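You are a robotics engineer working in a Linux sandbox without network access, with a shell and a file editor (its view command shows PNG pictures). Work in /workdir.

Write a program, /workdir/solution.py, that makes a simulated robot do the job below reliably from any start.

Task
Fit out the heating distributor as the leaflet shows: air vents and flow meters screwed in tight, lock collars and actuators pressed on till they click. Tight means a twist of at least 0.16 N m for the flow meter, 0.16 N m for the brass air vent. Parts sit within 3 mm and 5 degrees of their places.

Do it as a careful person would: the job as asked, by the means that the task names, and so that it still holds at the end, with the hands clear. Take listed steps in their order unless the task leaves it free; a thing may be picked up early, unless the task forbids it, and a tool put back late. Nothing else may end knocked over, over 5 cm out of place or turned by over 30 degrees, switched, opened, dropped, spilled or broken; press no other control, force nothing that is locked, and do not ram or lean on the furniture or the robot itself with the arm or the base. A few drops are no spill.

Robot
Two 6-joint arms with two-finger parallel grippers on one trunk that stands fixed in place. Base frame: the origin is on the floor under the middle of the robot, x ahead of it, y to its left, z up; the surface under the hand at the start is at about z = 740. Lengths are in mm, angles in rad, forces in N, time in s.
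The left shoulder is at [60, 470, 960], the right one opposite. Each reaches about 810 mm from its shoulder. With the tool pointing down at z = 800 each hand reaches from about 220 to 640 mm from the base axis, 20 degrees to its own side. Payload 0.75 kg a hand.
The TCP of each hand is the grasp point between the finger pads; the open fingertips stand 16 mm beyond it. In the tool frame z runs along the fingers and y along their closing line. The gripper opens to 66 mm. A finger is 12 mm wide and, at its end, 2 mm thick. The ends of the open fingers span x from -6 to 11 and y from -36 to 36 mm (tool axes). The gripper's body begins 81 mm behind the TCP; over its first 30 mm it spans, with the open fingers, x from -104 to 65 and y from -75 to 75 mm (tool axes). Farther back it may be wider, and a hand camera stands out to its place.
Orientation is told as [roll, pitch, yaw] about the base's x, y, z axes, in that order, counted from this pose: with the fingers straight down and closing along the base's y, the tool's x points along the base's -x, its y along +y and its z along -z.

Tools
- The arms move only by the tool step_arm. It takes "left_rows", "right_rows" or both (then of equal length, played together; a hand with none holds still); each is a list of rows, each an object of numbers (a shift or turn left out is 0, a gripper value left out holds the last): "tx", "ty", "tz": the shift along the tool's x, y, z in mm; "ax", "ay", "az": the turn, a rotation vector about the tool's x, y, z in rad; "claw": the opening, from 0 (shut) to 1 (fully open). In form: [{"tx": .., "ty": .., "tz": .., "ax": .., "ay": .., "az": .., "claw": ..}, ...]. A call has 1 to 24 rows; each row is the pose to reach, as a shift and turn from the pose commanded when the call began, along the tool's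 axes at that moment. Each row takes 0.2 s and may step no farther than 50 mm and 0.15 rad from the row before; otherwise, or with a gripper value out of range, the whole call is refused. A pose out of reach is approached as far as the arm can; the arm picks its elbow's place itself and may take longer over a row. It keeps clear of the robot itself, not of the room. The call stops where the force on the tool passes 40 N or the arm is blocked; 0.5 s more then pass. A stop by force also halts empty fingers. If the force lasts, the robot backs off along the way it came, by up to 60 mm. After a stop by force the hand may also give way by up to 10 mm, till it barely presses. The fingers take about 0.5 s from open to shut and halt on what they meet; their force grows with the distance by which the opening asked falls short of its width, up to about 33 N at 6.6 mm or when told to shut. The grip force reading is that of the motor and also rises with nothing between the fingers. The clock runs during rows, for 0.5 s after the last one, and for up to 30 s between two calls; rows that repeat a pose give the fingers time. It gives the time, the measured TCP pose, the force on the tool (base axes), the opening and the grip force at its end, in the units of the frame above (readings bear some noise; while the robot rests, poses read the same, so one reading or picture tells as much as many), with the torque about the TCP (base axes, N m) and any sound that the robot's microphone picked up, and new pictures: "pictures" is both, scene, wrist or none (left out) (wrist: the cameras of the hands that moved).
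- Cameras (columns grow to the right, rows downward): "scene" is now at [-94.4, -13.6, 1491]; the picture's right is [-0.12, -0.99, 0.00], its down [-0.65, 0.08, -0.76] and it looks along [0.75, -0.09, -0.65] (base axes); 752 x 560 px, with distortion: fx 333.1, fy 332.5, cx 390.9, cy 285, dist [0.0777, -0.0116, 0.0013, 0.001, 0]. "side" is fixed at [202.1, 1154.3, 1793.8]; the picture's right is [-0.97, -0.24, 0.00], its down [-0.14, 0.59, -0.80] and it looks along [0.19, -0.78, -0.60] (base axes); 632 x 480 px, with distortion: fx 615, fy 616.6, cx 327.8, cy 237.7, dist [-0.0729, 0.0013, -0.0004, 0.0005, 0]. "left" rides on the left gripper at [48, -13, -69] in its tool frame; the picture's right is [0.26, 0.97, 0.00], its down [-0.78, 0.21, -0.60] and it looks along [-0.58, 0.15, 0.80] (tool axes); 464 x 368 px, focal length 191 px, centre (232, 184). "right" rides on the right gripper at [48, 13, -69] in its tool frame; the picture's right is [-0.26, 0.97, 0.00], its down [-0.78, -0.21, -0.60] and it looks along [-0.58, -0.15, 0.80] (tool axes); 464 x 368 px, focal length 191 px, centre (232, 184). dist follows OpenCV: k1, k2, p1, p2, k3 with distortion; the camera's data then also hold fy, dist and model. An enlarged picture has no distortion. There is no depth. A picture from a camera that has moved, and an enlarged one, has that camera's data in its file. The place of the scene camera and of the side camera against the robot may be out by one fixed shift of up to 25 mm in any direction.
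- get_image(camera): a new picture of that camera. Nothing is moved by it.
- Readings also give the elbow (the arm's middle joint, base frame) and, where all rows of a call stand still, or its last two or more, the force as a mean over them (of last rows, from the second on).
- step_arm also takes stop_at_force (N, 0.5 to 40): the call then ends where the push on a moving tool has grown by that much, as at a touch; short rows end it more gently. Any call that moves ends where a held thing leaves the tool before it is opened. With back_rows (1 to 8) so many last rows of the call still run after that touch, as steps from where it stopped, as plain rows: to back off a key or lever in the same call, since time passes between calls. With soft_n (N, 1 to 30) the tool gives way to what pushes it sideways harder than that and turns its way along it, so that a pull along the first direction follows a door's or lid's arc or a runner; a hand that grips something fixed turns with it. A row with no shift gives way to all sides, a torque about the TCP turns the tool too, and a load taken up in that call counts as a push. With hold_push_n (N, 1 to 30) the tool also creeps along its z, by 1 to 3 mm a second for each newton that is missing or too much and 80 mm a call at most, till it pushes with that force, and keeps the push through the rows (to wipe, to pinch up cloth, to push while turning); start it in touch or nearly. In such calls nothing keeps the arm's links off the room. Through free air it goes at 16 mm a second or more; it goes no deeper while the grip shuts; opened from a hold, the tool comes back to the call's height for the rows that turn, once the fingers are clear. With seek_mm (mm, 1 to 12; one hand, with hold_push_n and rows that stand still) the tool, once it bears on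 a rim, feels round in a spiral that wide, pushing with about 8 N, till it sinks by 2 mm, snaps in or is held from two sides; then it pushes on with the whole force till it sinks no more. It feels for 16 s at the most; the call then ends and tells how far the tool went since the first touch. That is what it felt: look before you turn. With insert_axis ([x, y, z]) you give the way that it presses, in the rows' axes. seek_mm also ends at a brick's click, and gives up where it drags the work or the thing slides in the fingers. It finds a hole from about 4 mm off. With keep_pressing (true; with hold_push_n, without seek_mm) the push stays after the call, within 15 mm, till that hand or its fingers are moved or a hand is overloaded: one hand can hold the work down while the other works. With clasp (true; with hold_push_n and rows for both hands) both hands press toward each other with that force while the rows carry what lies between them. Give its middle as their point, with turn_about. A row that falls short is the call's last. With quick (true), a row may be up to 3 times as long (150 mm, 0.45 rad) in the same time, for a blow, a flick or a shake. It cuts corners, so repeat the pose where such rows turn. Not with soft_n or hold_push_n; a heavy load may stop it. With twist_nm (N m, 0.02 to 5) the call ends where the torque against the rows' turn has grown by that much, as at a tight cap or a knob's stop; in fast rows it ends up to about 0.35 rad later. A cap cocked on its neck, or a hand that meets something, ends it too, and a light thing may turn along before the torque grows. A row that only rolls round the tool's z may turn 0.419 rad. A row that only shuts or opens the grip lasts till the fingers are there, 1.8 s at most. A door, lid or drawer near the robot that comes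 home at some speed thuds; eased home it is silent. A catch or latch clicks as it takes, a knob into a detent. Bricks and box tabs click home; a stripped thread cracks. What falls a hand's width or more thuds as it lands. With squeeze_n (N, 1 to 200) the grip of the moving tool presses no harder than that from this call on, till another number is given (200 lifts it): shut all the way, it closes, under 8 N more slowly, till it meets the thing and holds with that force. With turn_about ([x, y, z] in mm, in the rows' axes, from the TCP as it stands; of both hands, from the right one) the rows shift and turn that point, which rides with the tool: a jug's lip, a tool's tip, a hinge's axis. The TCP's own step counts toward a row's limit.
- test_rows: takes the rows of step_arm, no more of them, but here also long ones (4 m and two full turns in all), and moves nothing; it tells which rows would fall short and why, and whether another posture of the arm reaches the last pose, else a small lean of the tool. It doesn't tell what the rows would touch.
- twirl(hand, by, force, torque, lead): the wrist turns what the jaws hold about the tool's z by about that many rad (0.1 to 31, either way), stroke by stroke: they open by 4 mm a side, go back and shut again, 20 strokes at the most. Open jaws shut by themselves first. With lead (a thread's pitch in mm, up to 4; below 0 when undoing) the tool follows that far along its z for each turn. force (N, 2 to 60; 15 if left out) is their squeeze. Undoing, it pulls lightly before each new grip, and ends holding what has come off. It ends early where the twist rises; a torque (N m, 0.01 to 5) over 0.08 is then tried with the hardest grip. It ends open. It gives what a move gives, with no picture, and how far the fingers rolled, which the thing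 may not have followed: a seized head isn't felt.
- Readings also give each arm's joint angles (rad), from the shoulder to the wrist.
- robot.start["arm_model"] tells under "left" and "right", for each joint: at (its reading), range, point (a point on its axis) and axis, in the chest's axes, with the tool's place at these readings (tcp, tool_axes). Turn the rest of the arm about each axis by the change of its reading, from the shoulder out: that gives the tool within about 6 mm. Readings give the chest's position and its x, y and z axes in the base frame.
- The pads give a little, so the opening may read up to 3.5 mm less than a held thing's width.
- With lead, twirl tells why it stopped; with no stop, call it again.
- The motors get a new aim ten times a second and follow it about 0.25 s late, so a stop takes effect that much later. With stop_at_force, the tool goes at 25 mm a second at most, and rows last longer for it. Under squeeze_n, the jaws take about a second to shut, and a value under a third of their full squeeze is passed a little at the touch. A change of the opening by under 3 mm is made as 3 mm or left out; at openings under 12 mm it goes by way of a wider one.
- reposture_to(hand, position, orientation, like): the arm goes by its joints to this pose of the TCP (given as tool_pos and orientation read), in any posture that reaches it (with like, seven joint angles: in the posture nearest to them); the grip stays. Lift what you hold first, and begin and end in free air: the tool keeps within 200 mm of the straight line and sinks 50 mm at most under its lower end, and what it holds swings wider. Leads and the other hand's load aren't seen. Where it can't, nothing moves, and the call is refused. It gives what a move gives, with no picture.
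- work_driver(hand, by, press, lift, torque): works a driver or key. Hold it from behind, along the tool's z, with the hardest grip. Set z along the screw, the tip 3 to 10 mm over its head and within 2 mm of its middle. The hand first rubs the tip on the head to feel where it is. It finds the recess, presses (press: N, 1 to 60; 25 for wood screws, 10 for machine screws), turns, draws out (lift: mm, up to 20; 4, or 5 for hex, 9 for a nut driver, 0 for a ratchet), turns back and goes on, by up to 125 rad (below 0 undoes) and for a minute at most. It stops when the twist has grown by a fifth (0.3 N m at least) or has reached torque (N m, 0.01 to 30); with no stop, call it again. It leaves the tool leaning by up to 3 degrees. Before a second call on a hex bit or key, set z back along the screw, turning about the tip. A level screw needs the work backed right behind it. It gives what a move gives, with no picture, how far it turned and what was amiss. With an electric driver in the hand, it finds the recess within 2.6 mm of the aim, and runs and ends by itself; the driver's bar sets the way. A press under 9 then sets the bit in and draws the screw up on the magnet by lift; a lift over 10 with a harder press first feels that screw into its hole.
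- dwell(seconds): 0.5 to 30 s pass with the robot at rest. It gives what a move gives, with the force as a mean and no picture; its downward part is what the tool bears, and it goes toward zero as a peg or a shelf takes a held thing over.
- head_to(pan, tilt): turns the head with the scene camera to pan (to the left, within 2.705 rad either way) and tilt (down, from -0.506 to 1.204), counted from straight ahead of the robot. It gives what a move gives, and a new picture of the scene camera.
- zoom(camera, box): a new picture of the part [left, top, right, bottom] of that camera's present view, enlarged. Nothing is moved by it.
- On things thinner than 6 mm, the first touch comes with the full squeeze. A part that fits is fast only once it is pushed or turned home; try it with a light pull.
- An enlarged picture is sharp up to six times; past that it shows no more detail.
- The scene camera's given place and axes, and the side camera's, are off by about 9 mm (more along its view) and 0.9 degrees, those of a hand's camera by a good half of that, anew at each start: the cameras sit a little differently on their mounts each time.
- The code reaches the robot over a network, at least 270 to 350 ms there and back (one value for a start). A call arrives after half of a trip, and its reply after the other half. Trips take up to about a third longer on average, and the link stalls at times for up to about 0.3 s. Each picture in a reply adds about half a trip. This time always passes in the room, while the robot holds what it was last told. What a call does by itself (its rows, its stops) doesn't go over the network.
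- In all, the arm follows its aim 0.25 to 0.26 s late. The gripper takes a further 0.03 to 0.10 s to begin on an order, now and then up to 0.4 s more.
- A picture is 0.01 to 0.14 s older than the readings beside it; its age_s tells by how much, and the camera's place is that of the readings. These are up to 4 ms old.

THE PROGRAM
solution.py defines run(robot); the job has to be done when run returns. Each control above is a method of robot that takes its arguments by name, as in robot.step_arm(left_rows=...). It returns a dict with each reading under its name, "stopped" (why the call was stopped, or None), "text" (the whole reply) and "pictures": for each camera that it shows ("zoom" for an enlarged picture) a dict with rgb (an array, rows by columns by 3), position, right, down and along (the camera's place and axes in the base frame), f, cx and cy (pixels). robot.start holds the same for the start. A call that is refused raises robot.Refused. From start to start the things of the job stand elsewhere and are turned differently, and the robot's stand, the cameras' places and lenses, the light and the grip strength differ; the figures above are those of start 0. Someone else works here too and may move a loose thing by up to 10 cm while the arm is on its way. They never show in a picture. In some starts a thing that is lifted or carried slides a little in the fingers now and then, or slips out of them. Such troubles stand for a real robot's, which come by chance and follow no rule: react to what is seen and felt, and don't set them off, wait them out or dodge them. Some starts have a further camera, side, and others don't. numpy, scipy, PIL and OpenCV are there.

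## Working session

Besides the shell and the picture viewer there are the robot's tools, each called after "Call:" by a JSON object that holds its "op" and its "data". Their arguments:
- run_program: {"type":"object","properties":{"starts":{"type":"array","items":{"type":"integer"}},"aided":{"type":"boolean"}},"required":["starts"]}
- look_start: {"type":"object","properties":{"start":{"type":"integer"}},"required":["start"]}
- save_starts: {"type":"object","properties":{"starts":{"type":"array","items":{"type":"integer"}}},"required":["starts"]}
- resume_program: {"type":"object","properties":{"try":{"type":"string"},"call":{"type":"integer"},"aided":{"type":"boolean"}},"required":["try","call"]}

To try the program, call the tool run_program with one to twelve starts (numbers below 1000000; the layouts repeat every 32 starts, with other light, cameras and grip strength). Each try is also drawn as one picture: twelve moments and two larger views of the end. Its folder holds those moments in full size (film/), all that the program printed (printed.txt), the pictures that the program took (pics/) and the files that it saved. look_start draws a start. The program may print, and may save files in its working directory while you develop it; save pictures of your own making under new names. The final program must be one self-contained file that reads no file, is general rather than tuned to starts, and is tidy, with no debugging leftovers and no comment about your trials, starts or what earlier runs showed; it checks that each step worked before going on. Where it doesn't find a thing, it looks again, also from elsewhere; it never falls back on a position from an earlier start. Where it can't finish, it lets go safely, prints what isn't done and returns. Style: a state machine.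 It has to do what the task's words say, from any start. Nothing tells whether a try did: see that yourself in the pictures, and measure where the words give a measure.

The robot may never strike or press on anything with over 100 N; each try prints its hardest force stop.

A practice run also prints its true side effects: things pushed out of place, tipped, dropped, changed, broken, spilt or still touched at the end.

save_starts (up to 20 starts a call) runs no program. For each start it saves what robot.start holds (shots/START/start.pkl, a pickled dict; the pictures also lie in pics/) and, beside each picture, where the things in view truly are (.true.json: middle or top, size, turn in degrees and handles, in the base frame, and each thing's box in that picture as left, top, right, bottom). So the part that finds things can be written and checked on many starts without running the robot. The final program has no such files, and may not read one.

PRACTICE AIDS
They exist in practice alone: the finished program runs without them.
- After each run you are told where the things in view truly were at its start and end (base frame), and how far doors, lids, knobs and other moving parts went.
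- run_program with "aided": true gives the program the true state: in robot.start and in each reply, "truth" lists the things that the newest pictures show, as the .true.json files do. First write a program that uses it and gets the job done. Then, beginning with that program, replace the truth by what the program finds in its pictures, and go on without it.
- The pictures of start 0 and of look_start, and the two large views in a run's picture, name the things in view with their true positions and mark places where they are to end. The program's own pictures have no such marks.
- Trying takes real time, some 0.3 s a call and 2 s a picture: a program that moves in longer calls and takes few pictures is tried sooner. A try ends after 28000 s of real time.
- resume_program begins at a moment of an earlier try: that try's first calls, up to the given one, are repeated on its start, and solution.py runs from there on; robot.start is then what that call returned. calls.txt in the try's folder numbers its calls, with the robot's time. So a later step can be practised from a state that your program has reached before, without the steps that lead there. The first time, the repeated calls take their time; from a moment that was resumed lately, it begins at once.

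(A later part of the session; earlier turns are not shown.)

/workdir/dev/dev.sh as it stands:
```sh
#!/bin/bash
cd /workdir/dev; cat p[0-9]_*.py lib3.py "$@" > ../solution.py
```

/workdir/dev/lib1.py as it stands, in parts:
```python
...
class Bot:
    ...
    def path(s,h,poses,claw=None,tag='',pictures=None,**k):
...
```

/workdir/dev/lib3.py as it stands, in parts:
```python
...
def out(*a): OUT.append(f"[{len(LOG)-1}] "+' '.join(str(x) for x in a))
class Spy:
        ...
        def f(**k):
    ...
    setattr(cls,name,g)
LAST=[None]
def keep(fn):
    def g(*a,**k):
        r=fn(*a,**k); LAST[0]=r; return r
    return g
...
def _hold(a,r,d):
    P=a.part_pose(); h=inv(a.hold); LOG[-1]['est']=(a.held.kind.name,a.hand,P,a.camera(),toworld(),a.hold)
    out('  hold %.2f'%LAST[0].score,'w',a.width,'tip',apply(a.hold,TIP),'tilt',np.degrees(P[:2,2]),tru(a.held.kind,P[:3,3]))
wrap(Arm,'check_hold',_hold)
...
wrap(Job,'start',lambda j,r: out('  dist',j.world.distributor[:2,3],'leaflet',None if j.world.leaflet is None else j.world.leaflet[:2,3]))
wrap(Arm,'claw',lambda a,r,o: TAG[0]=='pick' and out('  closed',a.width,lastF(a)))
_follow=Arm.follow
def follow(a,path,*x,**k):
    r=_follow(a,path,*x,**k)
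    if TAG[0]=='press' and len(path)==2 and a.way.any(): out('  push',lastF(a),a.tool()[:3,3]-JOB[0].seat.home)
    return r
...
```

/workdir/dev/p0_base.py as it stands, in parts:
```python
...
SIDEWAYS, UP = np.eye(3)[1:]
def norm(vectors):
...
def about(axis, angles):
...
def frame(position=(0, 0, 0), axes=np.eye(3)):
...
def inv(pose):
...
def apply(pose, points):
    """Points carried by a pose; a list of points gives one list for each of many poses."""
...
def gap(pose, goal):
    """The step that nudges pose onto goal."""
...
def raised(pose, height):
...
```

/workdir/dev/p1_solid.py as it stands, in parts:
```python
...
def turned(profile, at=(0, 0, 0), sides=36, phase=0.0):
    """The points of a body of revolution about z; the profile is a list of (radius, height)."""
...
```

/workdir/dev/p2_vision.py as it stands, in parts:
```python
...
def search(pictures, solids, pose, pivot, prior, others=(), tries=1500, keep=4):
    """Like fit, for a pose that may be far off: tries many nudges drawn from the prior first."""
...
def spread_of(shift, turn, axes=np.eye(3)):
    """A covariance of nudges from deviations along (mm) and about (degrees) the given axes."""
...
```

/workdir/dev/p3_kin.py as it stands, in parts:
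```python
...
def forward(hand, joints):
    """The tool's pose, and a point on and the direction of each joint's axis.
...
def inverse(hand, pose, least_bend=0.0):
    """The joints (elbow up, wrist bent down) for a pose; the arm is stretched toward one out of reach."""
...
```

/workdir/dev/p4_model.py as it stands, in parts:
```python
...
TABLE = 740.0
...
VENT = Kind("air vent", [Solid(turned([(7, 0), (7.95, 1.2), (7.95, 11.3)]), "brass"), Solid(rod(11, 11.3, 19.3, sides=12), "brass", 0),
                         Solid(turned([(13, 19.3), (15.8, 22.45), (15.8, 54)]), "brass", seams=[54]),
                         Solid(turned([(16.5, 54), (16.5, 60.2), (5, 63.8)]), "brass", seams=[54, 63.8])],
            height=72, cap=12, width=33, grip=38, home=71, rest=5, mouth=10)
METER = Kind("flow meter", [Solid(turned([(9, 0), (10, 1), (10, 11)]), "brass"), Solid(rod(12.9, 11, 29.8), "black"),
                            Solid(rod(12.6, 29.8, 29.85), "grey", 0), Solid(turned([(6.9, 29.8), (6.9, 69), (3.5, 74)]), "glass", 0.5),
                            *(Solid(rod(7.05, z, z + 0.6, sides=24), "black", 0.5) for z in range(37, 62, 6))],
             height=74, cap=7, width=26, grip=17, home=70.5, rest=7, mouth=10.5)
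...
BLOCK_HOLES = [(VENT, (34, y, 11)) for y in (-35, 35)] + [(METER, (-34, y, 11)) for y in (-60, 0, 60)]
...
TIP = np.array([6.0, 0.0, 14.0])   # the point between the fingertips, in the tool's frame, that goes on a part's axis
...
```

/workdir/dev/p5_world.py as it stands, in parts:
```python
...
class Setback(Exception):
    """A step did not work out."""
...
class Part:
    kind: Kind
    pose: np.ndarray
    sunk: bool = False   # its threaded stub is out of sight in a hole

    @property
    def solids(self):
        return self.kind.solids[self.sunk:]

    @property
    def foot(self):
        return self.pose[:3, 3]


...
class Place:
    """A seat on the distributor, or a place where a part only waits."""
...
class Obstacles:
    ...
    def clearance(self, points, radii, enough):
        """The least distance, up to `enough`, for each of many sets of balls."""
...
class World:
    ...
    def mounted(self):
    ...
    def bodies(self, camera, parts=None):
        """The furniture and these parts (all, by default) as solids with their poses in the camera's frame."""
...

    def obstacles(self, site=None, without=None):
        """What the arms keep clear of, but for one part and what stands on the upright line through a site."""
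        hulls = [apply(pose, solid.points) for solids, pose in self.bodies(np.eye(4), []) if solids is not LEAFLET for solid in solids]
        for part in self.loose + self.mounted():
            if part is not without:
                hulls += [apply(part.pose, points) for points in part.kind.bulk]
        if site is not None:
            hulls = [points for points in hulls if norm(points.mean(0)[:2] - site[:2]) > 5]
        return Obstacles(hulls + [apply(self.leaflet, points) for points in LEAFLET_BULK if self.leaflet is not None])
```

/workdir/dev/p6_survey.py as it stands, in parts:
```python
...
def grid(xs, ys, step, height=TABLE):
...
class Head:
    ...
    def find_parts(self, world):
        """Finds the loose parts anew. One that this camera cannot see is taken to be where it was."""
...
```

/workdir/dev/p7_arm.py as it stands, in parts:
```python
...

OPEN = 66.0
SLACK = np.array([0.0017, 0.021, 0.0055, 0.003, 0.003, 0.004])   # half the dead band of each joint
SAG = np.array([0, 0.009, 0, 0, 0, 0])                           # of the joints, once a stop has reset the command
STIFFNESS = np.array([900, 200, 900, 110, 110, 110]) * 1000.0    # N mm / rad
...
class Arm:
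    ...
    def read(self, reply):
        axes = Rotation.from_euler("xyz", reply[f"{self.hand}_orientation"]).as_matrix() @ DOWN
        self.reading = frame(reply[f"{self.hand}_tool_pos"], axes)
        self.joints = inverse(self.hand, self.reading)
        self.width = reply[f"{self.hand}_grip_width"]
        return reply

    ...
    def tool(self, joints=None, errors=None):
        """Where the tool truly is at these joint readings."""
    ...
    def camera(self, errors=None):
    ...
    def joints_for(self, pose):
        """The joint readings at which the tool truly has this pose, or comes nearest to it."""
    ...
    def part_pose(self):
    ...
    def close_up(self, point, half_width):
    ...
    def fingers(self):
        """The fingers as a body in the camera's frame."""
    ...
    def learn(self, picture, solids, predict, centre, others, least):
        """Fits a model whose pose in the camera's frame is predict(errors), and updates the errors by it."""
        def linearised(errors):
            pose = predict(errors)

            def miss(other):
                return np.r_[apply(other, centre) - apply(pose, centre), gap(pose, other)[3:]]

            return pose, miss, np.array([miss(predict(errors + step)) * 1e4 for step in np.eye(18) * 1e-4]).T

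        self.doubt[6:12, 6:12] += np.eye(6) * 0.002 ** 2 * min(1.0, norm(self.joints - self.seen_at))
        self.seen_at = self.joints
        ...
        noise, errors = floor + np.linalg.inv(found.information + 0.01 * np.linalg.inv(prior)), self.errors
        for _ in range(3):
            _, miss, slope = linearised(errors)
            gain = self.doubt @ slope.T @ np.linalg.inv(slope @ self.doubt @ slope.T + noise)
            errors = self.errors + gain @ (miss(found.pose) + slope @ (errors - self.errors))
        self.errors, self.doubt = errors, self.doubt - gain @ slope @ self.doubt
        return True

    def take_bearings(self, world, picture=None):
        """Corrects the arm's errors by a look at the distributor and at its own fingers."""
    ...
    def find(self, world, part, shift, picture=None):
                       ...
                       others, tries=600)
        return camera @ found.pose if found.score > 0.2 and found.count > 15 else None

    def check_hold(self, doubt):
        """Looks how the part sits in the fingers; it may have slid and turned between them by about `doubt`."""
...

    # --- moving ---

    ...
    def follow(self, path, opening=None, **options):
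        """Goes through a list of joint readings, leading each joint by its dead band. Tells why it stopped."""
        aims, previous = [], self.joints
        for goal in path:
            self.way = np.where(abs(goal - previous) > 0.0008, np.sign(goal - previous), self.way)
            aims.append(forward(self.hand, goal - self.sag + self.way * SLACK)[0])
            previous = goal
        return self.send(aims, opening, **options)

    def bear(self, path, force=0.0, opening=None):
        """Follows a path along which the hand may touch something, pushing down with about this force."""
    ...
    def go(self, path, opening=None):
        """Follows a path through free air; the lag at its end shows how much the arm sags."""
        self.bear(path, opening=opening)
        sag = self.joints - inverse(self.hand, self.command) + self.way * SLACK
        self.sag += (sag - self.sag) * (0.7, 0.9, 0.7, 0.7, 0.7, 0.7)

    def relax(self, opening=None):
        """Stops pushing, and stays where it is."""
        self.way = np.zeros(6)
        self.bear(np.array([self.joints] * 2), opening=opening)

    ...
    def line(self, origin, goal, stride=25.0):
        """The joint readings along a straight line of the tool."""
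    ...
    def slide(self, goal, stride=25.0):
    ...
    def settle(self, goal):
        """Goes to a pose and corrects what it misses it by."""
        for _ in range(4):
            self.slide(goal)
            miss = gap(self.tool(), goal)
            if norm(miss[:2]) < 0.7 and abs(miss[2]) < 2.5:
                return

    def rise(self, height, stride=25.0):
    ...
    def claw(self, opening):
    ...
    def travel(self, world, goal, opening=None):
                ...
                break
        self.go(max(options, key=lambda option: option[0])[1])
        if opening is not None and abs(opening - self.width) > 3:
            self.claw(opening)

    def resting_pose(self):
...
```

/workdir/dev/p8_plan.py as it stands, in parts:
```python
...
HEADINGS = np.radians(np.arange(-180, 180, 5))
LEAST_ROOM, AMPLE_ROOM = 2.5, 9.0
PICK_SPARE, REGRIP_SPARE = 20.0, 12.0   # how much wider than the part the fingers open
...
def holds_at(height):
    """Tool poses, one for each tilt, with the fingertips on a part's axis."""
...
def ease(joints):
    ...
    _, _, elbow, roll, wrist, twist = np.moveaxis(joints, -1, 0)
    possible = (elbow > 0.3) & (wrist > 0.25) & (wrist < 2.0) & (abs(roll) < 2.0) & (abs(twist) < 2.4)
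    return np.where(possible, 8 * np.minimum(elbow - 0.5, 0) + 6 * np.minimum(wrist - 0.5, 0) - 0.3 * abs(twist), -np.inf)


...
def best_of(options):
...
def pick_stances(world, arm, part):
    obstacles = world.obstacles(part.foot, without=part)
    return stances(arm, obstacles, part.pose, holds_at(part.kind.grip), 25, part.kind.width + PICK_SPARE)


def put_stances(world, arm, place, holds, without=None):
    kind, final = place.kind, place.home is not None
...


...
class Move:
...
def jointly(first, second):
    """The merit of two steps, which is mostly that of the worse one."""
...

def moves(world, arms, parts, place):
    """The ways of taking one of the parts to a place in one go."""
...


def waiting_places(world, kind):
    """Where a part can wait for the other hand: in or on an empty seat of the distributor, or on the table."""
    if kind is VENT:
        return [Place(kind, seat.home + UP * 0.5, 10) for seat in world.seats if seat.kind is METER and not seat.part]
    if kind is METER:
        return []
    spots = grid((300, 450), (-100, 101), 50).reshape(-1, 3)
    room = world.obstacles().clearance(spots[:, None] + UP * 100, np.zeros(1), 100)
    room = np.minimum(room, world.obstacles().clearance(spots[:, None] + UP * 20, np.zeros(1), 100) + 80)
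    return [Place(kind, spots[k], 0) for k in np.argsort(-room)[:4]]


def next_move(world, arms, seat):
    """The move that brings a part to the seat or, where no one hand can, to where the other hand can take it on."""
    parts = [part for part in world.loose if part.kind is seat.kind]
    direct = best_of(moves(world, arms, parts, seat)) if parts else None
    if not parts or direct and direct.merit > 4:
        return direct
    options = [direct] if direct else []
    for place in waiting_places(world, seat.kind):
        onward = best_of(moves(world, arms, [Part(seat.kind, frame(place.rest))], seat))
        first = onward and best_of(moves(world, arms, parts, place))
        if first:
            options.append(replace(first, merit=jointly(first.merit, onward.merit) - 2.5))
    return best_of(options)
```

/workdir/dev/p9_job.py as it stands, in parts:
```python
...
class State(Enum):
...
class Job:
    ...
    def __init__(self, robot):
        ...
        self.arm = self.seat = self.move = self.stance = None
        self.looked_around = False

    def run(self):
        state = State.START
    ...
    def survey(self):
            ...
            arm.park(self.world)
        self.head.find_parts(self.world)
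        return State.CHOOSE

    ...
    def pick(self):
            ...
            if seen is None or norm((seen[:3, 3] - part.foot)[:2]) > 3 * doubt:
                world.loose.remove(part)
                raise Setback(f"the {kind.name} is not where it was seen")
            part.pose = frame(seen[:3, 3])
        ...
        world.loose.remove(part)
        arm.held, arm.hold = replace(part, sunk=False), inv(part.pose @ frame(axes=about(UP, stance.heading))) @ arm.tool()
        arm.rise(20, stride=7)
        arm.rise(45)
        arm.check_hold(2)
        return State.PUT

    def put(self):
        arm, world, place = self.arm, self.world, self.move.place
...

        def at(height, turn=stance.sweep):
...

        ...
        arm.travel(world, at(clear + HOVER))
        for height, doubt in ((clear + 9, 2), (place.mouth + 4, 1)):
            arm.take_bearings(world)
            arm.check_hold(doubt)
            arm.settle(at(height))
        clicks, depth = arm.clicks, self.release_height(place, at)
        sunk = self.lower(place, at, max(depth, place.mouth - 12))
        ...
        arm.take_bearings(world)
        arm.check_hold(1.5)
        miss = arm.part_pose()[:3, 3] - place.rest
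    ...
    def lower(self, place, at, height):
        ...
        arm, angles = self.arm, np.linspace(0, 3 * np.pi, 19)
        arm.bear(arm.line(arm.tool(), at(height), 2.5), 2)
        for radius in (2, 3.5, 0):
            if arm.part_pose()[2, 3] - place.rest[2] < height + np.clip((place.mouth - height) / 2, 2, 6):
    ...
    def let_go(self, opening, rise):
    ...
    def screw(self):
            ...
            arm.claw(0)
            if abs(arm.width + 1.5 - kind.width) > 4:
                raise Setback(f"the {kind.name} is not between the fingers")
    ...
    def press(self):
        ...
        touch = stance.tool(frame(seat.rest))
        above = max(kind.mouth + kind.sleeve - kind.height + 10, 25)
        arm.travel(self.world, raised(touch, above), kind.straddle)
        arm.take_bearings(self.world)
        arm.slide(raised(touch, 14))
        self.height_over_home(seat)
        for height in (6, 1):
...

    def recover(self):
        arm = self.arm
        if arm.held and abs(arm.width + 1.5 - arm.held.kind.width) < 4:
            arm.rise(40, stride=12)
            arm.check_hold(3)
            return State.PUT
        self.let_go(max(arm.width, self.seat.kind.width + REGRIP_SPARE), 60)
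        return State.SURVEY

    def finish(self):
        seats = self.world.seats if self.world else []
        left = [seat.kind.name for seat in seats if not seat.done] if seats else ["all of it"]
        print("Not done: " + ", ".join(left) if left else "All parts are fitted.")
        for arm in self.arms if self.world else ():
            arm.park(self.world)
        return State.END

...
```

```bash
cd /workdir/dev && python3 - <<'E'
s=open('p7_arm.py').read()
s=s.replace('''SAG = np''','''PLAY = np.array([0.0008, 0.004, 0.002, 0.002, 0.002, 0.002])     # less than this is not worth turning a joint back for
SAG = np''')
s=s.replace('''        aims, previous = [], self.joints
        for goal in path:
            self.way = np.where(abs(goal - previous) > 0.0008, np.sign(goal - previous), self.way)
            aims.append(forward(self.hand, goal - self.sag + self.way * SLACK)[0])
            previous = goal
''','''        aims, reached = [], self.joints
        for goal in path:
            self.way = np.where(abs(goal - reached) > PLAY, np.sign(goal - reached), self.way)
            reached = np.where(np.sign(goal - reached) == self.way, goal, reached)
            aims.append(forward(self.hand, reached - self.sag + self.way * SLACK)[0])
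''')
s=s.replace('''        self.bear(path, opening=opening)
        sag = self.joints - inverse(self.hand, self.command) + self.way * SLACK
        self.sag += (sag - self.sag) * (0.7, 0.9, 0.7, 0.7, 0.7, 0.7)
''','''        self.bear(path, opening=opening)
        if self.push < TOUCH:
            sag = self.joints - inverse(self.hand, self.command) + self.way * SLACK
            self.sag += (sag - self.sag) * (0.7, 0.9, 0.7, 0.7, 0.7, 0.7)
        elif self.tool()[2, 3] > self.tool(path[-1])[2, 3] + 6:
            self.relax()
            raise Setback(f"the {self.hand} hand has met something")
''')
s=s.replace('''        self.width = reply[f"{self.hand}_grip_width"]
''','''        self.width, self.push = reply[f"{self.hand}_grip_width"], reply[f"{self.hand}_ft_force"][2]
''')
s=s.replace("OPEN = 66.0\n","OPEN = 66.0\nTOUCH = 11.0   # N upward on the tool: more than the joints' friction shows\n")
s=s.replace('''        for _ in range(4):
            self.slide(goal)
            miss = gap(self.tool(), goal)
            if norm(miss[:2]) < 0.7 and abs(miss[2]) < 2.5:
                return
''','''        for _ in range(3):
            self.slide(goal)
            miss = gap(self.tool(), goal)
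            if norm(miss[:2]) < 2 and abs(miss[2]) < 4:
                return
''').replace('"""Goes to a pose and corrects what it misses it by."""','"""Goes to a pose, and again while it misses it by more than the joints\' friction explains."""')
s=s.replace("found.score > 0.2 and found.count > 15","found.score > 0.23 and found.count > 15")
a=s.index('    def check_hold('); b=s.index('    # --- moving')
s=s[:a]+'''    def grips(self, kind):
        return abs(self.width + 1.5 - kind.width) < 4

    def check_hold(self, world):
        """Looks how the part sits in the fingers, between which it may have slid and turned."""
        kind, mount = self.held.kind, inv(self.mount())
        if not self.grips(kind):
            raise Setback(f"the {kind.name} is not between the fingers")
        picture = self.close_up(apply(self.part_pose(), UP * kind.height * 0.45), 25 + 0.6 * kind.height)
        others, best = [self.fingers()] + world.bodies(self.camera()), None
        for shift, turn in ((1.5, 1), (4, 5), (8, 15)):
            prior = spread_of((shift, 0.5, shift), (0.6, turn, 0.6), mount[:3, :3])
            found = search([picture], self.held.solids, mount @ inv(self.hold), apply(mount, TIP), prior, others, 400 * shift, 2)
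            best = found if best is None or found.score > 1.15 * best.score else best
            if turn > 1 and best.score > 0.3:
                break
        if best.score < 0.2:
            raise Setback(f"the {kind.name} is not to be made out between the fingers")
        self.hold = inv(best.pose) @ mount

'''+s[b:]
s=s.replace("others, 400 * shift, 2)","others, int(400 * shift), 2)")
s=s.replace('''        self.go(max(options, key=lambda option: option[0])[1])
        if opening is not None and abs(opening - self.width) > 3:
            self.claw(opening)
''','''        self.go(max(options, key=lambda option: option[0])[1])
        self.go(self.line(self.tool(), goal), opening)
''')
open('p7_arm.py','w').write(s)

s=open('p5_world.py').read()
s=s.replace("""    sunk: bool = False   # its threaded stub is out of sight in a hole
""","""    sunk: bool = False   # its threaded stub is out of sight in a hole
    misses: int = 0      # how often a hand has looked for it in vain
""")
s=s.replace('''    def obstacles(self, site=None, without=None):
        """What the arms keep clear of, but for one part and what stands on the upright line through a site."""''','''    def obstacles(self, site=None, without=()):
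        """What the arms keep clear of, but for some parts and what stands on the upright line through a site."""''')
s=s.replace("if part is not without:","if part not in without:")
open('p5_world.py','w').write(s)

s=open('p8_plan.py').read()
s=s.replace("LEAST_ROOM, AMPLE_ROOM = 2.5, 9.0","LEAST_ROOM, AMPLE_ROOM = 1.0, 9.0\nPOOR, GOOD = 1.5, 6.5                   # merits: not to be tried; not to be bettered by a handover")
s=s.replace("possible = (elbow > 0.3) &","possible = (elbow > 0.23) &").replace("8 * np.minimum(elbow - 0.5, 0)","20 * np.minimum(elbow - 0.5, 0)")
s=s.replace("world.obstacles(part.foot, without=part)","world.obstacles(part.foot, without=[part])").replace("def put_stances(world, arm, place, holds, without=None):","def put_stances(world, arm, place, holds, without=()):")
a=s.index('def moves(')
s=s[:a]+'''def waiting_places(world, kind):
    """Where a part can wait: a pressed-on one on the table, a threaded one in the block or, a vent, in a meter's port."""
    if kind.straddle:
        spots = grid((300, 450), (-100, 101), 50).reshape(-1, 3)
        room = world.obstacles().clearance(spots[:, None] + UP * 100, np.zeros(1), 100)
        room = np.minimum(room, world.obstacles().clearance(spots[:, None] + UP * 20, np.zeros(1), 100) + 80)
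        return [Place(kind, spots[k], 0) for k in np.argsort(-room)[:3]]
    places = [Place(kind, seat.home + UP * 0.5, 10) for seat in world.seats if kind is VENT and seat.kind is METER]
    places += [Place(kind, apply(world.block, foot), 11) for owner, foot in BLOCK_HOLES if owner is kind and world.block is not None]
    return [place for place in places if all(norm((part.foot - place.rest)[:2]) > 15 for part in world.loose + world.mounted())]


def next_move(world, arms, seat):
    """The move that brings a part to the seat or, where no one hand does well, to where it can be gripped anew."""
    parts = [part for part in world.loose if part.kind is seat.kind]
    waiting = [part for part in parts if part.foot[2] > TABLE + 50]

    def picks_of(parts):
        return {(arm, part): pick_stances(world, arm, part) for arm in arms for part in parts}

    def puts_at(place):
        return {arm: put_stances(world, arm, place, holds_at(place.kind.grip), waiting) for arm in arms}

    def best_move(picks, place, puts):
        return best_of(Move(part, pick, place, jointly(pick.merit, put.merit))
                       for (arm, part), options in picks.items() for pick, put in zip(options, puts[arm]))

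    picks, puts = picks_of(parts), puts_at(seat)
    options = [best_move(picks, seat, puts)]
    if parts and not (options[0] and options[0].merit > GOOD):
        for place in waiting_places(world, seat.kind):
            onward = best_move(picks_of([Part(seat.kind, frame(place.rest))]), seat, puts)
            first = onward and best_move(picks, place, puts_at(place))
            options.append(first and replace(first, merit=jointly(first.merit, onward.merit) - 2))
    return best_of(option for option in options if option and option.merit > POOR)
'''
open('p8_plan.py','w').write(s)

s=open('p9_job.py').read()
s=s.replace('''                world.loose.remove(part)
                raise Setback(f"the {kind.name} is not where it was seen")''','''                part.misses += 1
                raise Setback(f"the {kind.name} is not where it was seen")''')
s=s.replace('''        arm.held, arm.hold = replace(part, sunk=False), inv(part.pose @ frame(axes=about(UP, stance.heading))) @ arm.tool()
''','''        arm.held, arm.hold, self.tries = replace(part, sunk=False, misses=0), stance.hold, 0
''')
s=s.replace("        arm.check_hold(2)\n        return State.PUT\n\n    def put","        arm.check_hold(world)\n        return State.PUT\n\n    def put")
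s=s.replace('''        for height, doubt in ((clear + 9, 2), (place.mouth + 4, 1)):
            arm.take_bearings(world)
            arm.check_hold(doubt)
            arm.settle(at(height))
''','''        for height in (clear + 10, place.mouth + 5):
            arm.take_bearings(world)
            arm.check_hold(world)
            arm.settle(at(height))
''')
s=s.replace("arm.check_hold(1.5)","arm.check_hold(world)")
s=s.replace('''        arm.bear(arm.line(arm.tool(), at(height), 2.5), 2)
''','''        start = max(height, arm.part_pose()[2, 3] - place.rest[2] - 1)
        arm.bear(arm.joints_for(np.array([at(level) for level in np.linspace(start, height, int((start - height) / 2.5) + 2)])), 2)
''')
s=s.replace("if abs(arm.width + 1.5 - kind.width) > 4:","if not arm.grips(kind):")
s=s.replace("above = max(kind.mouth + kind.sleeve - kind.height + 10, 25)","above = max(kind.mouth + kind.sleeve - kind.height + 20, 28)")
s=s.replace('''        arm.slide(raised(touch, 14))
''','''        arm.settle(raised(touch, above - 8))
        arm.slide(raised(touch, 14))
''')
s=s.replace('''        self.looked_around = False

    def run''','''        self.looked_around, self.tries = False, 0

    def run''')
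a=s.index('    def recover('); b=s.index('    def finish(')
s=s[:a]+'''    def recover(self):
        """Backs off. A part still in the fingers is tried again, and then set down where it can be gripped anew."""
        arm, world = self.arm, self.world
        if not (arm.held and arm.grips(arm.held.kind)):
            self.let_go(max(arm.width, self.seat.kind.width + REGRIP_SPARE), 60)
            return State.SURVEY
        arm.relax()
        arm.rise(40, stride=12)
        self.tries += 1
        if self.tries > 1:
            options = [Move(arm.held, stance, place, stance.merit) for place in waiting_places(world, arm.held.kind)
                       if norm(place.rest - self.move.place.rest) > 1 for stance in put_stances(world, arm, place, arm.hold[None])]
            self.move = best_of(options) or self.move
        return State.PUT

'''+s[b:]
s=s.replace('''        self.head.find_parts(self.world)
        return State.CHOOSE''','''        self.world.loose = [part for part in self.world.loose if part.misses < 2]
        self.head.find_parts(self.world)
        return State.CHOOSE''')
open('p9_job.py','w').write(s)

s=open('lib3.py').read()
s=s.replace("out('  hold %.2f'%LAST[0].score","out('  hold %.2f'%max(f.score for f in LASTS[-2:])")
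s=s.replace("LAST=[None]\n","LAST=[None]; LASTS=[]\n").replace("r=fn(*a,**k); LAST[0]=r; return r","r=fn(*a,**k); LAST[0]=r; fn.__name__=='search' and LASTS.append(r); return r")
s=s.replace("lambda a,r,o: TAG[0]=='pick' and out","lambda a,r,o: TAG[0]=='pick' and o==0 and out")
s=s.replace("if TAG[0]=='press' and len(path)==2 and a.way.any(): out","if TAG[0]=='press' and len(path)==2 and isinstance(path,list): out")
s+='''
_print=print
def print(*a): _print(' '.join(map(str,a))[:75])
'''
open('lib3.py','w').write(s)
E
sed -i 's/np.savez.*//' t1.py; cat t1.py | head -50; ./dev.sh
```

```text
from dv import *
import time
class FakeArm(Arm):
    def __init__(s,hand): s.hand=hand; s.errors=np.zeros(18); s.held=None
KEY={'vent':VENT,'meter':METER,'collar':COLLAR,'actuator':ACTUATOR}
def world_of(n):
    L=load(f'/workdir/runs/{13+n//10:03d}_start{n}'); tr=[r['truth'] for r in L if r['tag']=='wide'][0]
    w=World(frame((550,-10,740)) if n not in (2,11) else frame((550,10,740),about(UP,np.pi)))
    R=pickle.load(open(f'/tmp/s5_{n}.pkl','rb')); w.leaflet=level(R['leaflet']) if n!=11 else frame((275.6,-90.7,740),about(UP,np.radians(179)))
    for t in tr:
        for k,kind in KEY.items():
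            if k in t['name']: w.loose.append(Part(kind,frame((*t['centre'][:2],t['foot_top_z'][0])),kind in(VENT,METER)))
    v=np.mean([p.foot for p in w.loose if p.kind is VENT],0); m=np.mean([p.foot for p in w.loose if p.kind is METER],0)
    w.block=level(frame((v+m)/2,about(UP,bearing(v-m))))
    return w
def ds(s): return '%s t%.1f h%.0f±%.0f m%.1f'%(s.arm.hand[0],np.arccos(-s.hold[2,2]),np.degrees(s.heading),np.degrees(s.sweep),s.merit) if s else 'NONE'
if __name__=='__main__':
  arms=[FakeArm(h) for h in SIDE]
  for n in map(int,sys.argv[1:]):
    w=world_of(n); print('start',n)
    for seat in w.seats:
        t0=time.time(); out=[]
        for hop in range(3):
            m=next_move(w,arms,seat)
            if not m: out.append('NO MOVE'); break
            w.loose.remove(m.part)
            put=best_of(put_stances(w,m.stance.arm,m.place,m.stance.hold[None]))
            out.append(f'{m.part.foot[:2].round()} {ds(m.stance)} -> {m.place.rest[:2].round()} {ds(put)}')
            m.part.pose=frame(m.place.rest)
            if m.place is seat: seat.part=m.part; out.append('F '+ds(fastening_stance(w,arms,seat))); m.part.pose=frame(seat.home); break
            w.loose.append(m.part)
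        print(' ',seat.kind.name[:5],' | '.join(out),'%.0fs'%(time.time()-t0))
```

```bash
cd /workdir/dev && export OMP_NUM_THREADS=1 OPENBLAS_NUM_THREADS=1; (python3 t1.py 5 > /tmp/a.txt 2>&1 &  python3 t1.py 3 > /tmp/b.txt 2>&1; wait); cat /tmp/a.txt /tmp/b.txt | sed 's/  */ /g; s/\. / /g; s/\.\]/]/g'
```

```text
start 5
 air v [441 190] l t0.5 h0±0 m8.6 -> [500 45] l t0.5 h-45±0 m9.0 | [500 45] r t0.6 h50±0 m8.8 -> [ 600 -132] r t0.6 h30±50 m8.4 | F r t0.6 h30±50 m8.4 4s
 air v [439 260] l t0.5 h15±0 m8.5 -> [500 -10] l t0.5 h-45±0 m9.0 | [500 -10] r t0.5 h45±0 m9.0 -> [ 500 -132] r t0.5 h40±50 m8.6 | F r t0.5 h40±50 m8.6 6s
 flow [374 163] l t0.8 h30±0 m6.8 -> [500 -65] l t0.8 h-55±35 m6.5 | F l t0.8 h-55±35 m6.5 2s
 flow [372 223] l t0.5 h15±0 m8.4 -> [500 -10] l t0.5 h-45±35 m7.7 | F l t0.7 h-50±50 m7.9 2s
 flow [370 283] l t0.5 h-80±0 m8.4 -> [500 45] l t0.5 h-60±50 m8.6 | F l t0.6 h-55±50 m8.4 1s
 lock [ 507 -218] r t0.5 h65±0 m8.6 -> [500 -65] r t0.5 h45±0 m9.0 | F r t0.5 h30±0 m8.9 1s
 lock [ 464 -321] r t0.5 h-25±0 m8.4 -> [500 -10] r t0.5 h55±0 m8.9 | F r t0.5 h25±0 m8.8 1s
 lock [ 417 -392] r t0.6 h75±0 m8.1 -> [500 45] r t0.6 h65±0 m8.7 | F l t0.5 h-45±0 m9.0 1s
 actua [ 451 -150] l t0.9 h-35±0 m7.7 -> [600 45] l t0.9 h-65±0 m7.8 | F l t0.6 h-40±0 m8.8 2s
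 actua [ 664 -390] r t0.7 h40±0 m8.2 -> [600 -10] r t0.7 h50±0 m8.5 | F r t0.7 h40±0 m8.6 1s
 actua [ 542 -321] r t0.7 h55±0 m8.0 -> [600 -65] r t0.7 h80±0 m6.0 | F r t0.6 h35±0 m8.8 15s
start 3
 air v [449 240] l t0.5 h10±0 m8.5 -> [500 45] l t0.5 h-45±0 m9.0 | [500 45] r t0.6 h50±0 m8.8 -> [ 600 -132] r t0.6 h30±50 m8.4 | F r t0.6 h30±50 m8.4 5s
 air v [486 299] l t0.5 h15±0 m8.6 -> [500 -10] l t0.5 h-45±0 m9.0 | [500 -10] r t0.5 h45±0 m9.0 -> [ 500 -132] r t0.5 h40±50 m8.6 | F r t0.5 h40±50 m8.6 4s
 flow [443 356] l t0.7 h-80±0 m7.4 -> [500 -65] l t0.7 h-50±25 m6.4 | F l t0.8 h-55±35 m6.5 1s
 flow [410 306] l t0.5 h-75±0 m8.4 -> [500 -10] l t0.5 h-45±35 m7.7 | F l t0.7 h-50±50 m7.9 1s
 flow [378 255] l t0.5 h15±0 m8.4 -> [500 45] l t0.5 h-60±50 m8.6 | F l t0.6 h-55±50 m8.4 1s
 lock [ 509 -366] r t0.5 h-30±0 m8.5 -> [500 -65] r t0.5 h45±0 m9.0 | F r t0.5 h30±0 m8.9 2s
 lock [ 463 -283] r t0.5 h-20±0 m8.5 -> [500 -10] r t0.5 h55±0 m8.9 | F r t0.5 h25±0 m8.8 1s
 lock [ 409 -261] r t0.6 h85±0 m8.1 -> [500 45] r t0.6 h65±0 m8.7 | F l t0.5 h-45±0 m9.0 1s
 actua [ 668 -337] r t0.5 h10±0 m9.0 -> [ 300 -100] r t0.5 h15±0 m8.5 | [ 300 -100] l t0.6 h-45±0 m8.5 -> [600 45] l t0.6 h-40±0 m8.8 | F l t0.6 h-40±0 m8.8 18s
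 actua [ 589 -198] r t0.7 h60±0 m8.2 -> [600 -10] r t0.7 h50±0 m8.5 | F r t0.7 h40±0 m8.6 1s
 actua [ 580 -308] r t0.7 h-20±0 m8.1 -> [600 -65] r t0.7 h80±0 m6.0 | F r t0.6 h35±0 m8.8 16s
```

```bash
cd /workdir/dev && wc -l p[0-9]_*.py lib3.py && cat dev.sh tr.sh && cat p9_job.py
```

```text
   74 p0_base.py
   91 p1_solid.py
  244 p2_vision.py
   46 p3_kin.py
  100 p4_model.py
  102 p5_world.py
  134 p6_survey.py
  278 p7_arm.py
  131 p8_plan.py
  331 p9_job.py
  105 lib3.py
 1636 total
#!/bin/bash
cd /workdir/dev; cat p[0-9]_*.py lib3.py "$@" > ../solution.py
#!/bin/bash
# tr.sh run from to [grep -v pattern]
awk -v a=$2 -v b=$3 '{k=substr($1,2)+0; if(k<a||k>b) next} /stroke/{n++; if(n>1 && $4=="False" && $5=="0.2") next} !/stroke/{n=0} /torque grew|CHOOSE|SURVEY/{next} {print}' /workdir/runs/$1/trace.txt | grep -Ev "${4:-zzzz}" | sed 's/  */ /g; s/; the commanded.*//; s/ yaw.*//' | cut -c1-150

# ---------------------------------------------------------------------------
# The job
# ---------------------------------------------------------------------------

MOST_SETBACKS = 6
SNUG, TIGHT = 0.2, 0.3                    # N m at which a stroke ends
PRESS_FORCES = (12, 19, 25, 30, 34, 38)   # N


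class State(Enum):
    START = auto()
    CALIBRATE = auto()
    SURVEY = auto()
    LOOK_AROUND = auto()
    CHOOSE = auto()
    PICK = auto()
    PUT = auto()
    SCREW = auto()
    PRESS = auto()
    RECOVER = auto()
    FINISH = auto()
    END = auto()


class Job:
    """Each state is the method of that name; it returns the next state, or raises a Setback."""

    def __init__(self, robot):
        self.robot, self.head = robot, Head(robot)
        self.arms, self.world = [], None
        self.arm = self.seat = self.move = self.stance = None
        self.looked_around, self.tries = False, 0

    def run(self):
        state = State.START
        while state is not State.END:
            try:
                state = getattr(self, state.name.lower())()
            except Setback as setback:
                print(f"{state.name}: {setback}")
                state = self.after_setback(state)

    def after_setback(self, state):
        if state is State.FINISH:
            return State.END
        if self.seat is None or self.seat.setbacks > MOST_SETBACKS + 3:
            return State.FINISH
        self.seat.setbacks += 1
        return State.RECOVER

    # --- looking ---

    def start(self):
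        for hand in SIDE:
            self.arms.append(Arm(self.robot, hand))
            self.arms[-1].wake()
        for pan in (0, 0.3, -0.3):
            self.world = self.head.find_distributor(pan)
            if self.world:
                self.head.find_leaflet(self.world)
                return State.CALIBRATE
        raise Setback("the distributor is not to be seen")

    def calibrate(self):
        """Each hand looks at the distributor from several sides."""
        for arm in self.arms:
            side, seen = SIDE[arm.hand], 0
            for x, y, z, heading, tilt in ((-70, 70, 215, -0.8, 0.4), (-90, 50, 200, -0.2, 0.5), (-30, 80, 205, -1.4, 0.6),
                                           (-70, 70, 180, -0.8, 0.4), (-90, 90, 260, -0.8, 0.2), (-60, 60, 200, -0.5, 0.6)):
                if seen < 3:
                    arm.travel(self.world, frame(self.world.distributor[:3, 3] + (x, side * y, z), aim(side * heading, tilt)))
                    seen += arm.take_bearings(self.world)
            arm.park(self.world)
            if seen < 2:
                raise Setback(f"the {arm.hand} hand does not see the distributor")
        return State.SURVEY

    def survey(self):
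        for arm in self.arms:
            arm.park(self.world)
        self.world.loose = [part for part in self.world.loose if part.misses < 2]
        self.head.find_parts(self.world)
        return State.CHOOSE

    def look_around(self):
        """The hands' cameras search the table for a part that the scene camera does not show."""
        kind = self.seat.kind
        for arm in self.arms:
            side = SIDE[arm.hand]
            for x, y, heading in ((400, 400, -0.2), (420, 230, -0.6), (560, 330, -0.6), (560, 130, -0.6)):
                if self.world.missing(kind) > 0:
                    arm.travel(self.world, frame((x, side * y, 960), aim(side * heading, 0.1)))
                    picture = arm.picture()
                    picture.hide(self.world.bodies(arm.camera()) + arm.in_the_way())
                    admit(self.world, spot_parts(picture, arm.camera(), kind, 4))
            arm.park(self.world)
        self.looked_around = True
        return State.CHOOSE

    # --- deciding ---

    def ready(self, seat):
        """Whether the seat can be worked on: a collar needs its flow meter under it."""
        under = [other for other in self.world.seats if other.kind is METER and norm((other.home - seat.home)[:2]) < 1]
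        return not seat.done and seat.setbacks < MOST_SETBACKS and (seat.kind is not COLLAR or under[0].done)

    def choose(self):
        self.seat = next(filter(self.ready, self.world.seats), None)
        if self.seat is None:
            return State.FINISH
        if self.seat.part:
            return self.fastening()
        self.move = next_move(self.world, self.arms, self.seat)
        if self.move is None and not self.looked_around:
            return State.LOOK_AROUND
        self.looked_around = False
        if self.move is None:
            self.seat.setbacks += MOST_SETBACKS // 2
            return State.SURVEY
        self.arm = self.move.stance.arm
        return State.PICK

    def fastening(self):
        self.stance = fastening_stance(self.world, self.arms, self.seat)
        if self.stance is None:
            raise Setback(f"no hand can get at the {self.seat.kind.name}")
        self.arm = self.stance.arm
        for arm in self.arms:
            if arm is not self.arm:
                arm.park(self.world)
        return State.PRESS if self.seat.kind.straddle else State.SCREW

    # --- fetching ---

    def pick(self):
        arm, world, part, stance = self.arm, self.world, self.move.part, self.move.stance
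        kind, opening = part.kind, part.kind.width + PICK_SPARE
        above = kind.height - kind.grip + 12
        views = raised(stance.tool(part.pose), np.arange(above + 10, above + 130, 15)[:, None]) @ frame((0, 0, -25))
        room = world.obstacles().clearance(*arm.balls(arm.joints_for(views), opening), 18)
        arm.travel(world, views[room.argmax()], opening)
        for doubt, heights in ((7, (above, 20)), (2, (6, 0))):
            seen = arm.find(world, part, (doubt, doubt, 1.5))
            if seen is None or norm((seen[:3, 3] - part.foot)[:2]) > 3 * doubt:
                part.misses += 1
                raise Setback(f"the {kind.name} is not where it was seen")
            part.pose = frame(seen[:3, 3])
            for height in heights:
                arm.slide(raised(stance.tool(part.pose), height))
        arm.claw(0)
        world.loose.remove(part)
        arm.held, arm.hold, self.tries = replace(part, sunk=False, misses=0), stance.hold, 0
        arm.rise(20, stride=7)
        arm.rise(45)
        arm.check_hold(world)
        return State.PUT

    def put(self):
        arm, world, place = self.arm, self.world, self.move.place
        kind, final = place.kind, place is self.seat
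        stance = best_of(put_stances(world, arm, place, arm.hold[None]))
        if stance is None:
            raise Setback(f"there is no room for the {kind.name} as it sits in the fingers")

        def at(height, turn=stance.sweep):
            return replace(stance, hold=arm.hold).tool(frame(place.rest + UP * height), turn)

        clear = place.mouth + kind.sleeve * final
        arm.travel(world, at(clear + HOVER))
        for height in (clear + 10, place.mouth + 5):
            arm.take_bearings(world)
            arm.check_hold(world)
            arm.settle(at(height))
        clicks, depth = arm.clicks, self.release_height(place, at)
        sunk = self.lower(place, at, max(depth, place.mouth - 12))
        if sunk and depth < place.mouth - 12:
            self.lower(place, at, depth)
        arm.take_bearings(world)
        arm.check_hold(world)
        miss = arm.part_pose()[:3, 3] - place.rest
        if miss[2] > (place.mouth + 4 if clear > place.mouth else max(2.5, place.mouth / 2)) or norm(miss[:2]) > 4:
            raise Setback(f"the {kind.name} does not go in")
        if stance.sweep:
            self.stroke([at(-1, turn) for turn in self.turns(stance)], SNUG, push=4)
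        part = replace(arm.held, pose=frame(place.rest), sunk=place.mouth > 0 and not kind.straddle)
        self.let_go(kind.width + REGRIP_SPARE, max(clear - miss[2], kind.height - kind.grip) + 15)
        if not final:
            world.loose.append(part)
            return State.SURVEY
        place.part = part
        return self.fastened() if kind.straddle and arm.clicks > clicks else self.fastening()

    def release_height(self, place, at):
        """A collar is lowered as far as the fingers have room between the glasses, and slides down the rest."""
        if place.kind is not COLLAR or place.home is None:
            return 0.0
        heights = np.linspace(0, SLIDE, 9)
        joints = self.arm.joints_for(np.array([at(height - 2) for height in heights]))
        room = self.world.obstacles(place.rest).clearance(*self.arm.balls(joints, COLLAR.width + REGRIP_SPARE), AMPLE_ROOM)
        return min(heights[(room > 5) & np.isfinite(ease(joints))], default=SLIDE)

    def lower(self, place, at, height):
        """Lowers the part to a height with a light push; where it hangs on a rim, moves it in circles till it sinks."""
        arm, angles = self.arm, np.linspace(0, 3 * np.pi, 19)
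        start = max(height, arm.part_pose()[2, 3] - place.rest[2] - 1)
        arm.bear(arm.joints_for(np.array([at(level) for level in np.linspace(start, height, int((start - height) / 2.5) + 2)])), 2)
        for radius in (2, 3.5, 0):
            if arm.part_pose()[2, 3] - place.rest[2] < height + np.clip((place.mouth - height) / 2, 2, 6):
                return True
            if radius:
                circle = about(UP, angles) @ (radius, 0, 0) * np.sin(angles / 3)[:, None] ** 0.25
                arm.bear(arm.joints_for(frame(circle) @ at(height)), 2)
        return False

    def let_go(self, opening, rise):
        self.arm.relax()
        self.arm.held = None
        self.arm.claw(opening)
        self.arm.rise(rise, stride=12)

    # --- fastening ---

    @staticmethod
    def turns(stance):
        """The turns of a clockwise stroke."""
        return np.linspace(stance.sweep, -stance.sweep, int(stance.sweep / 0.055) + 3)[1:]

    def stroke(self, poses, torque, push=0):
        """Turns what the fingers grip through these poses. Tells how far it went and whether the torque ended it."""
        arm, before = self.arm, self.arm.tool()
        stopped = arm.follow(arm.joints_for(np.array(poses)) + arm.yielding(push), twist_nm=torque)
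        if stopped and "torque" not in stopped:
            raise Setback(f"the {arm.hand} arm was stopped: {stopped}")
        return -gap(before, arm.tool())[5], bool(stopped)

    def height_over_home(self, seat):
        picture = self.arm.picture()
        self.arm.take_bearings(self.world, picture)
        seat.part.pose = frame((seat.home + seat.rest) / 2)
        seen = self.arm.find(self.world, seat.part, (0.7, 0.7, 3), picture)
        if seen is None:
            seat.part = None
            raise Setback(f"the {seat.kind.name} is not to be seen on its seat")
        return seen[2, 3] - seat.home[2]

    def screw(self):
        """Turns the part down stroke by stroke, till a stroke ends at once at the full torque."""
        arm, seat, stance = self.arm, self.seat, self.stance
        kind, site = seat.kind, frame(seat.home)
        opening, first = kind.width + REGRIP_SPARE, stance.tool(site, stance.sweep)
        above = kind.rest + kind.height - kind.grip + 12
        arm.travel(self.world, raised(first, above), opening)
        arm.take_bearings(self.world)
        arm.slide(raised(first, 18))
        self.height_over_home(seat)
        arm.slide(raised(first, 5))
        total, torque = 0.0, SNUG
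        while total < 7 * 2 * np.pi and seat.setbacks < MOST_SETBACKS:
            arm.slide(first)
            arm.claw(0)
            if not arm.grips(kind):
                raise Setback(f"the {kind.name} is not between the fingers")
            angle, resisted = self.stroke([stance.tool(site, turn) for turn in self.turns(stance)], torque, push=4 * (total < np.pi))
            total += max(angle, 0.3)
            arm.relax(opening)
            if resisted and torque == TIGHT and angle < 0.7 or total > 5.5 * 2 * np.pi:
                if self.height_over_home(seat) < kind.rest / 2:
                    arm.rise(above, stride=12)
                    return self.fastened()
                seat.setbacks += resisted
            torque = TIGHT if resisted else torque
            back = np.linspace(stance.sweep - angle, stance.sweep, int(abs(angle) / 0.135) + 2)[1:]
            arm.go(arm.joints_for(np.array([raised(stance.tool(site, turn), 2) for turn in back])))
        raise Setback(f"the {kind.name} does not screw down")

    def press(self):
        """Pushes the part down with the fingertips, harder and harder, till it clicks."""
        arm, seat, stance = self.arm, self.seat, self.stance
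        kind = seat.kind
        touch = stance.tool(frame(seat.rest))
        above = max(kind.mouth + kind.sleeve - kind.height + 20, 28)
        arm.travel(self.world, raised(touch, above), kind.straddle)
        arm.take_bearings(self.world)
        arm.settle(raised(touch, above - 8))
        arm.slide(raised(touch, 14))
        self.height_over_home(seat)
        for height in (6, 1):
            arm.slide(raised(touch, height))
        clicks, joints = arm.clicks, arm.joints_for(raised(touch, -kind.rest))
        for force in PRESS_FORCES:
            if arm.follow([joints + arm.yielding(force)] * 2) or arm.clicks > clicks:
                break
        arm.relax()
        arm.rise(above, stride=12)
        if arm.clicks == clicks:
            raise Setback(f"the {kind.name} has not clicked")
        return self.fastened()

    def fastened(self):
        self.seat.done, self.seat.part.pose = True, frame(self.seat.home)
        return State.SURVEY

    # --- when something is amiss, and at the end ---

    def recover(self):
        """Backs off. A part still in the fingers is tried again, and then set down where it can be gripped anew."""
        arm, world = self.arm, self.world
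        if not (arm.held and arm.grips(arm.held.kind)):
            self.let_go(max(arm.width, self.seat.kind.width + REGRIP_SPARE), 60)
            return State.SURVEY
        arm.relax()
        arm.rise(40, stride=12)
        self.tries += 1
        if self.tries > 1:
            options = [Move(arm.held, stance, place, stance.merit) for place in waiting_places(world, arm.held.kind)
                       if norm(place.rest - self.move.place.rest) > 1 for stance in put_stances(world, arm, place, arm.hold[None])]
            self.move = best_of(options) or self.move
        return State.PUT

    def finish(self):
        seats = self.world.seats if self.world else []
        left = [seat.kind.name for seat in seats if not seat.done] if seats else ["all of it"]
        print("Not done: " + ", ".join(left) if left else "All parts are fitted.")
        for arm in self.arms if self.world else ():
            arm.park(self.world)
        return State.END


def run(robot):
    Job(robot).run()
```

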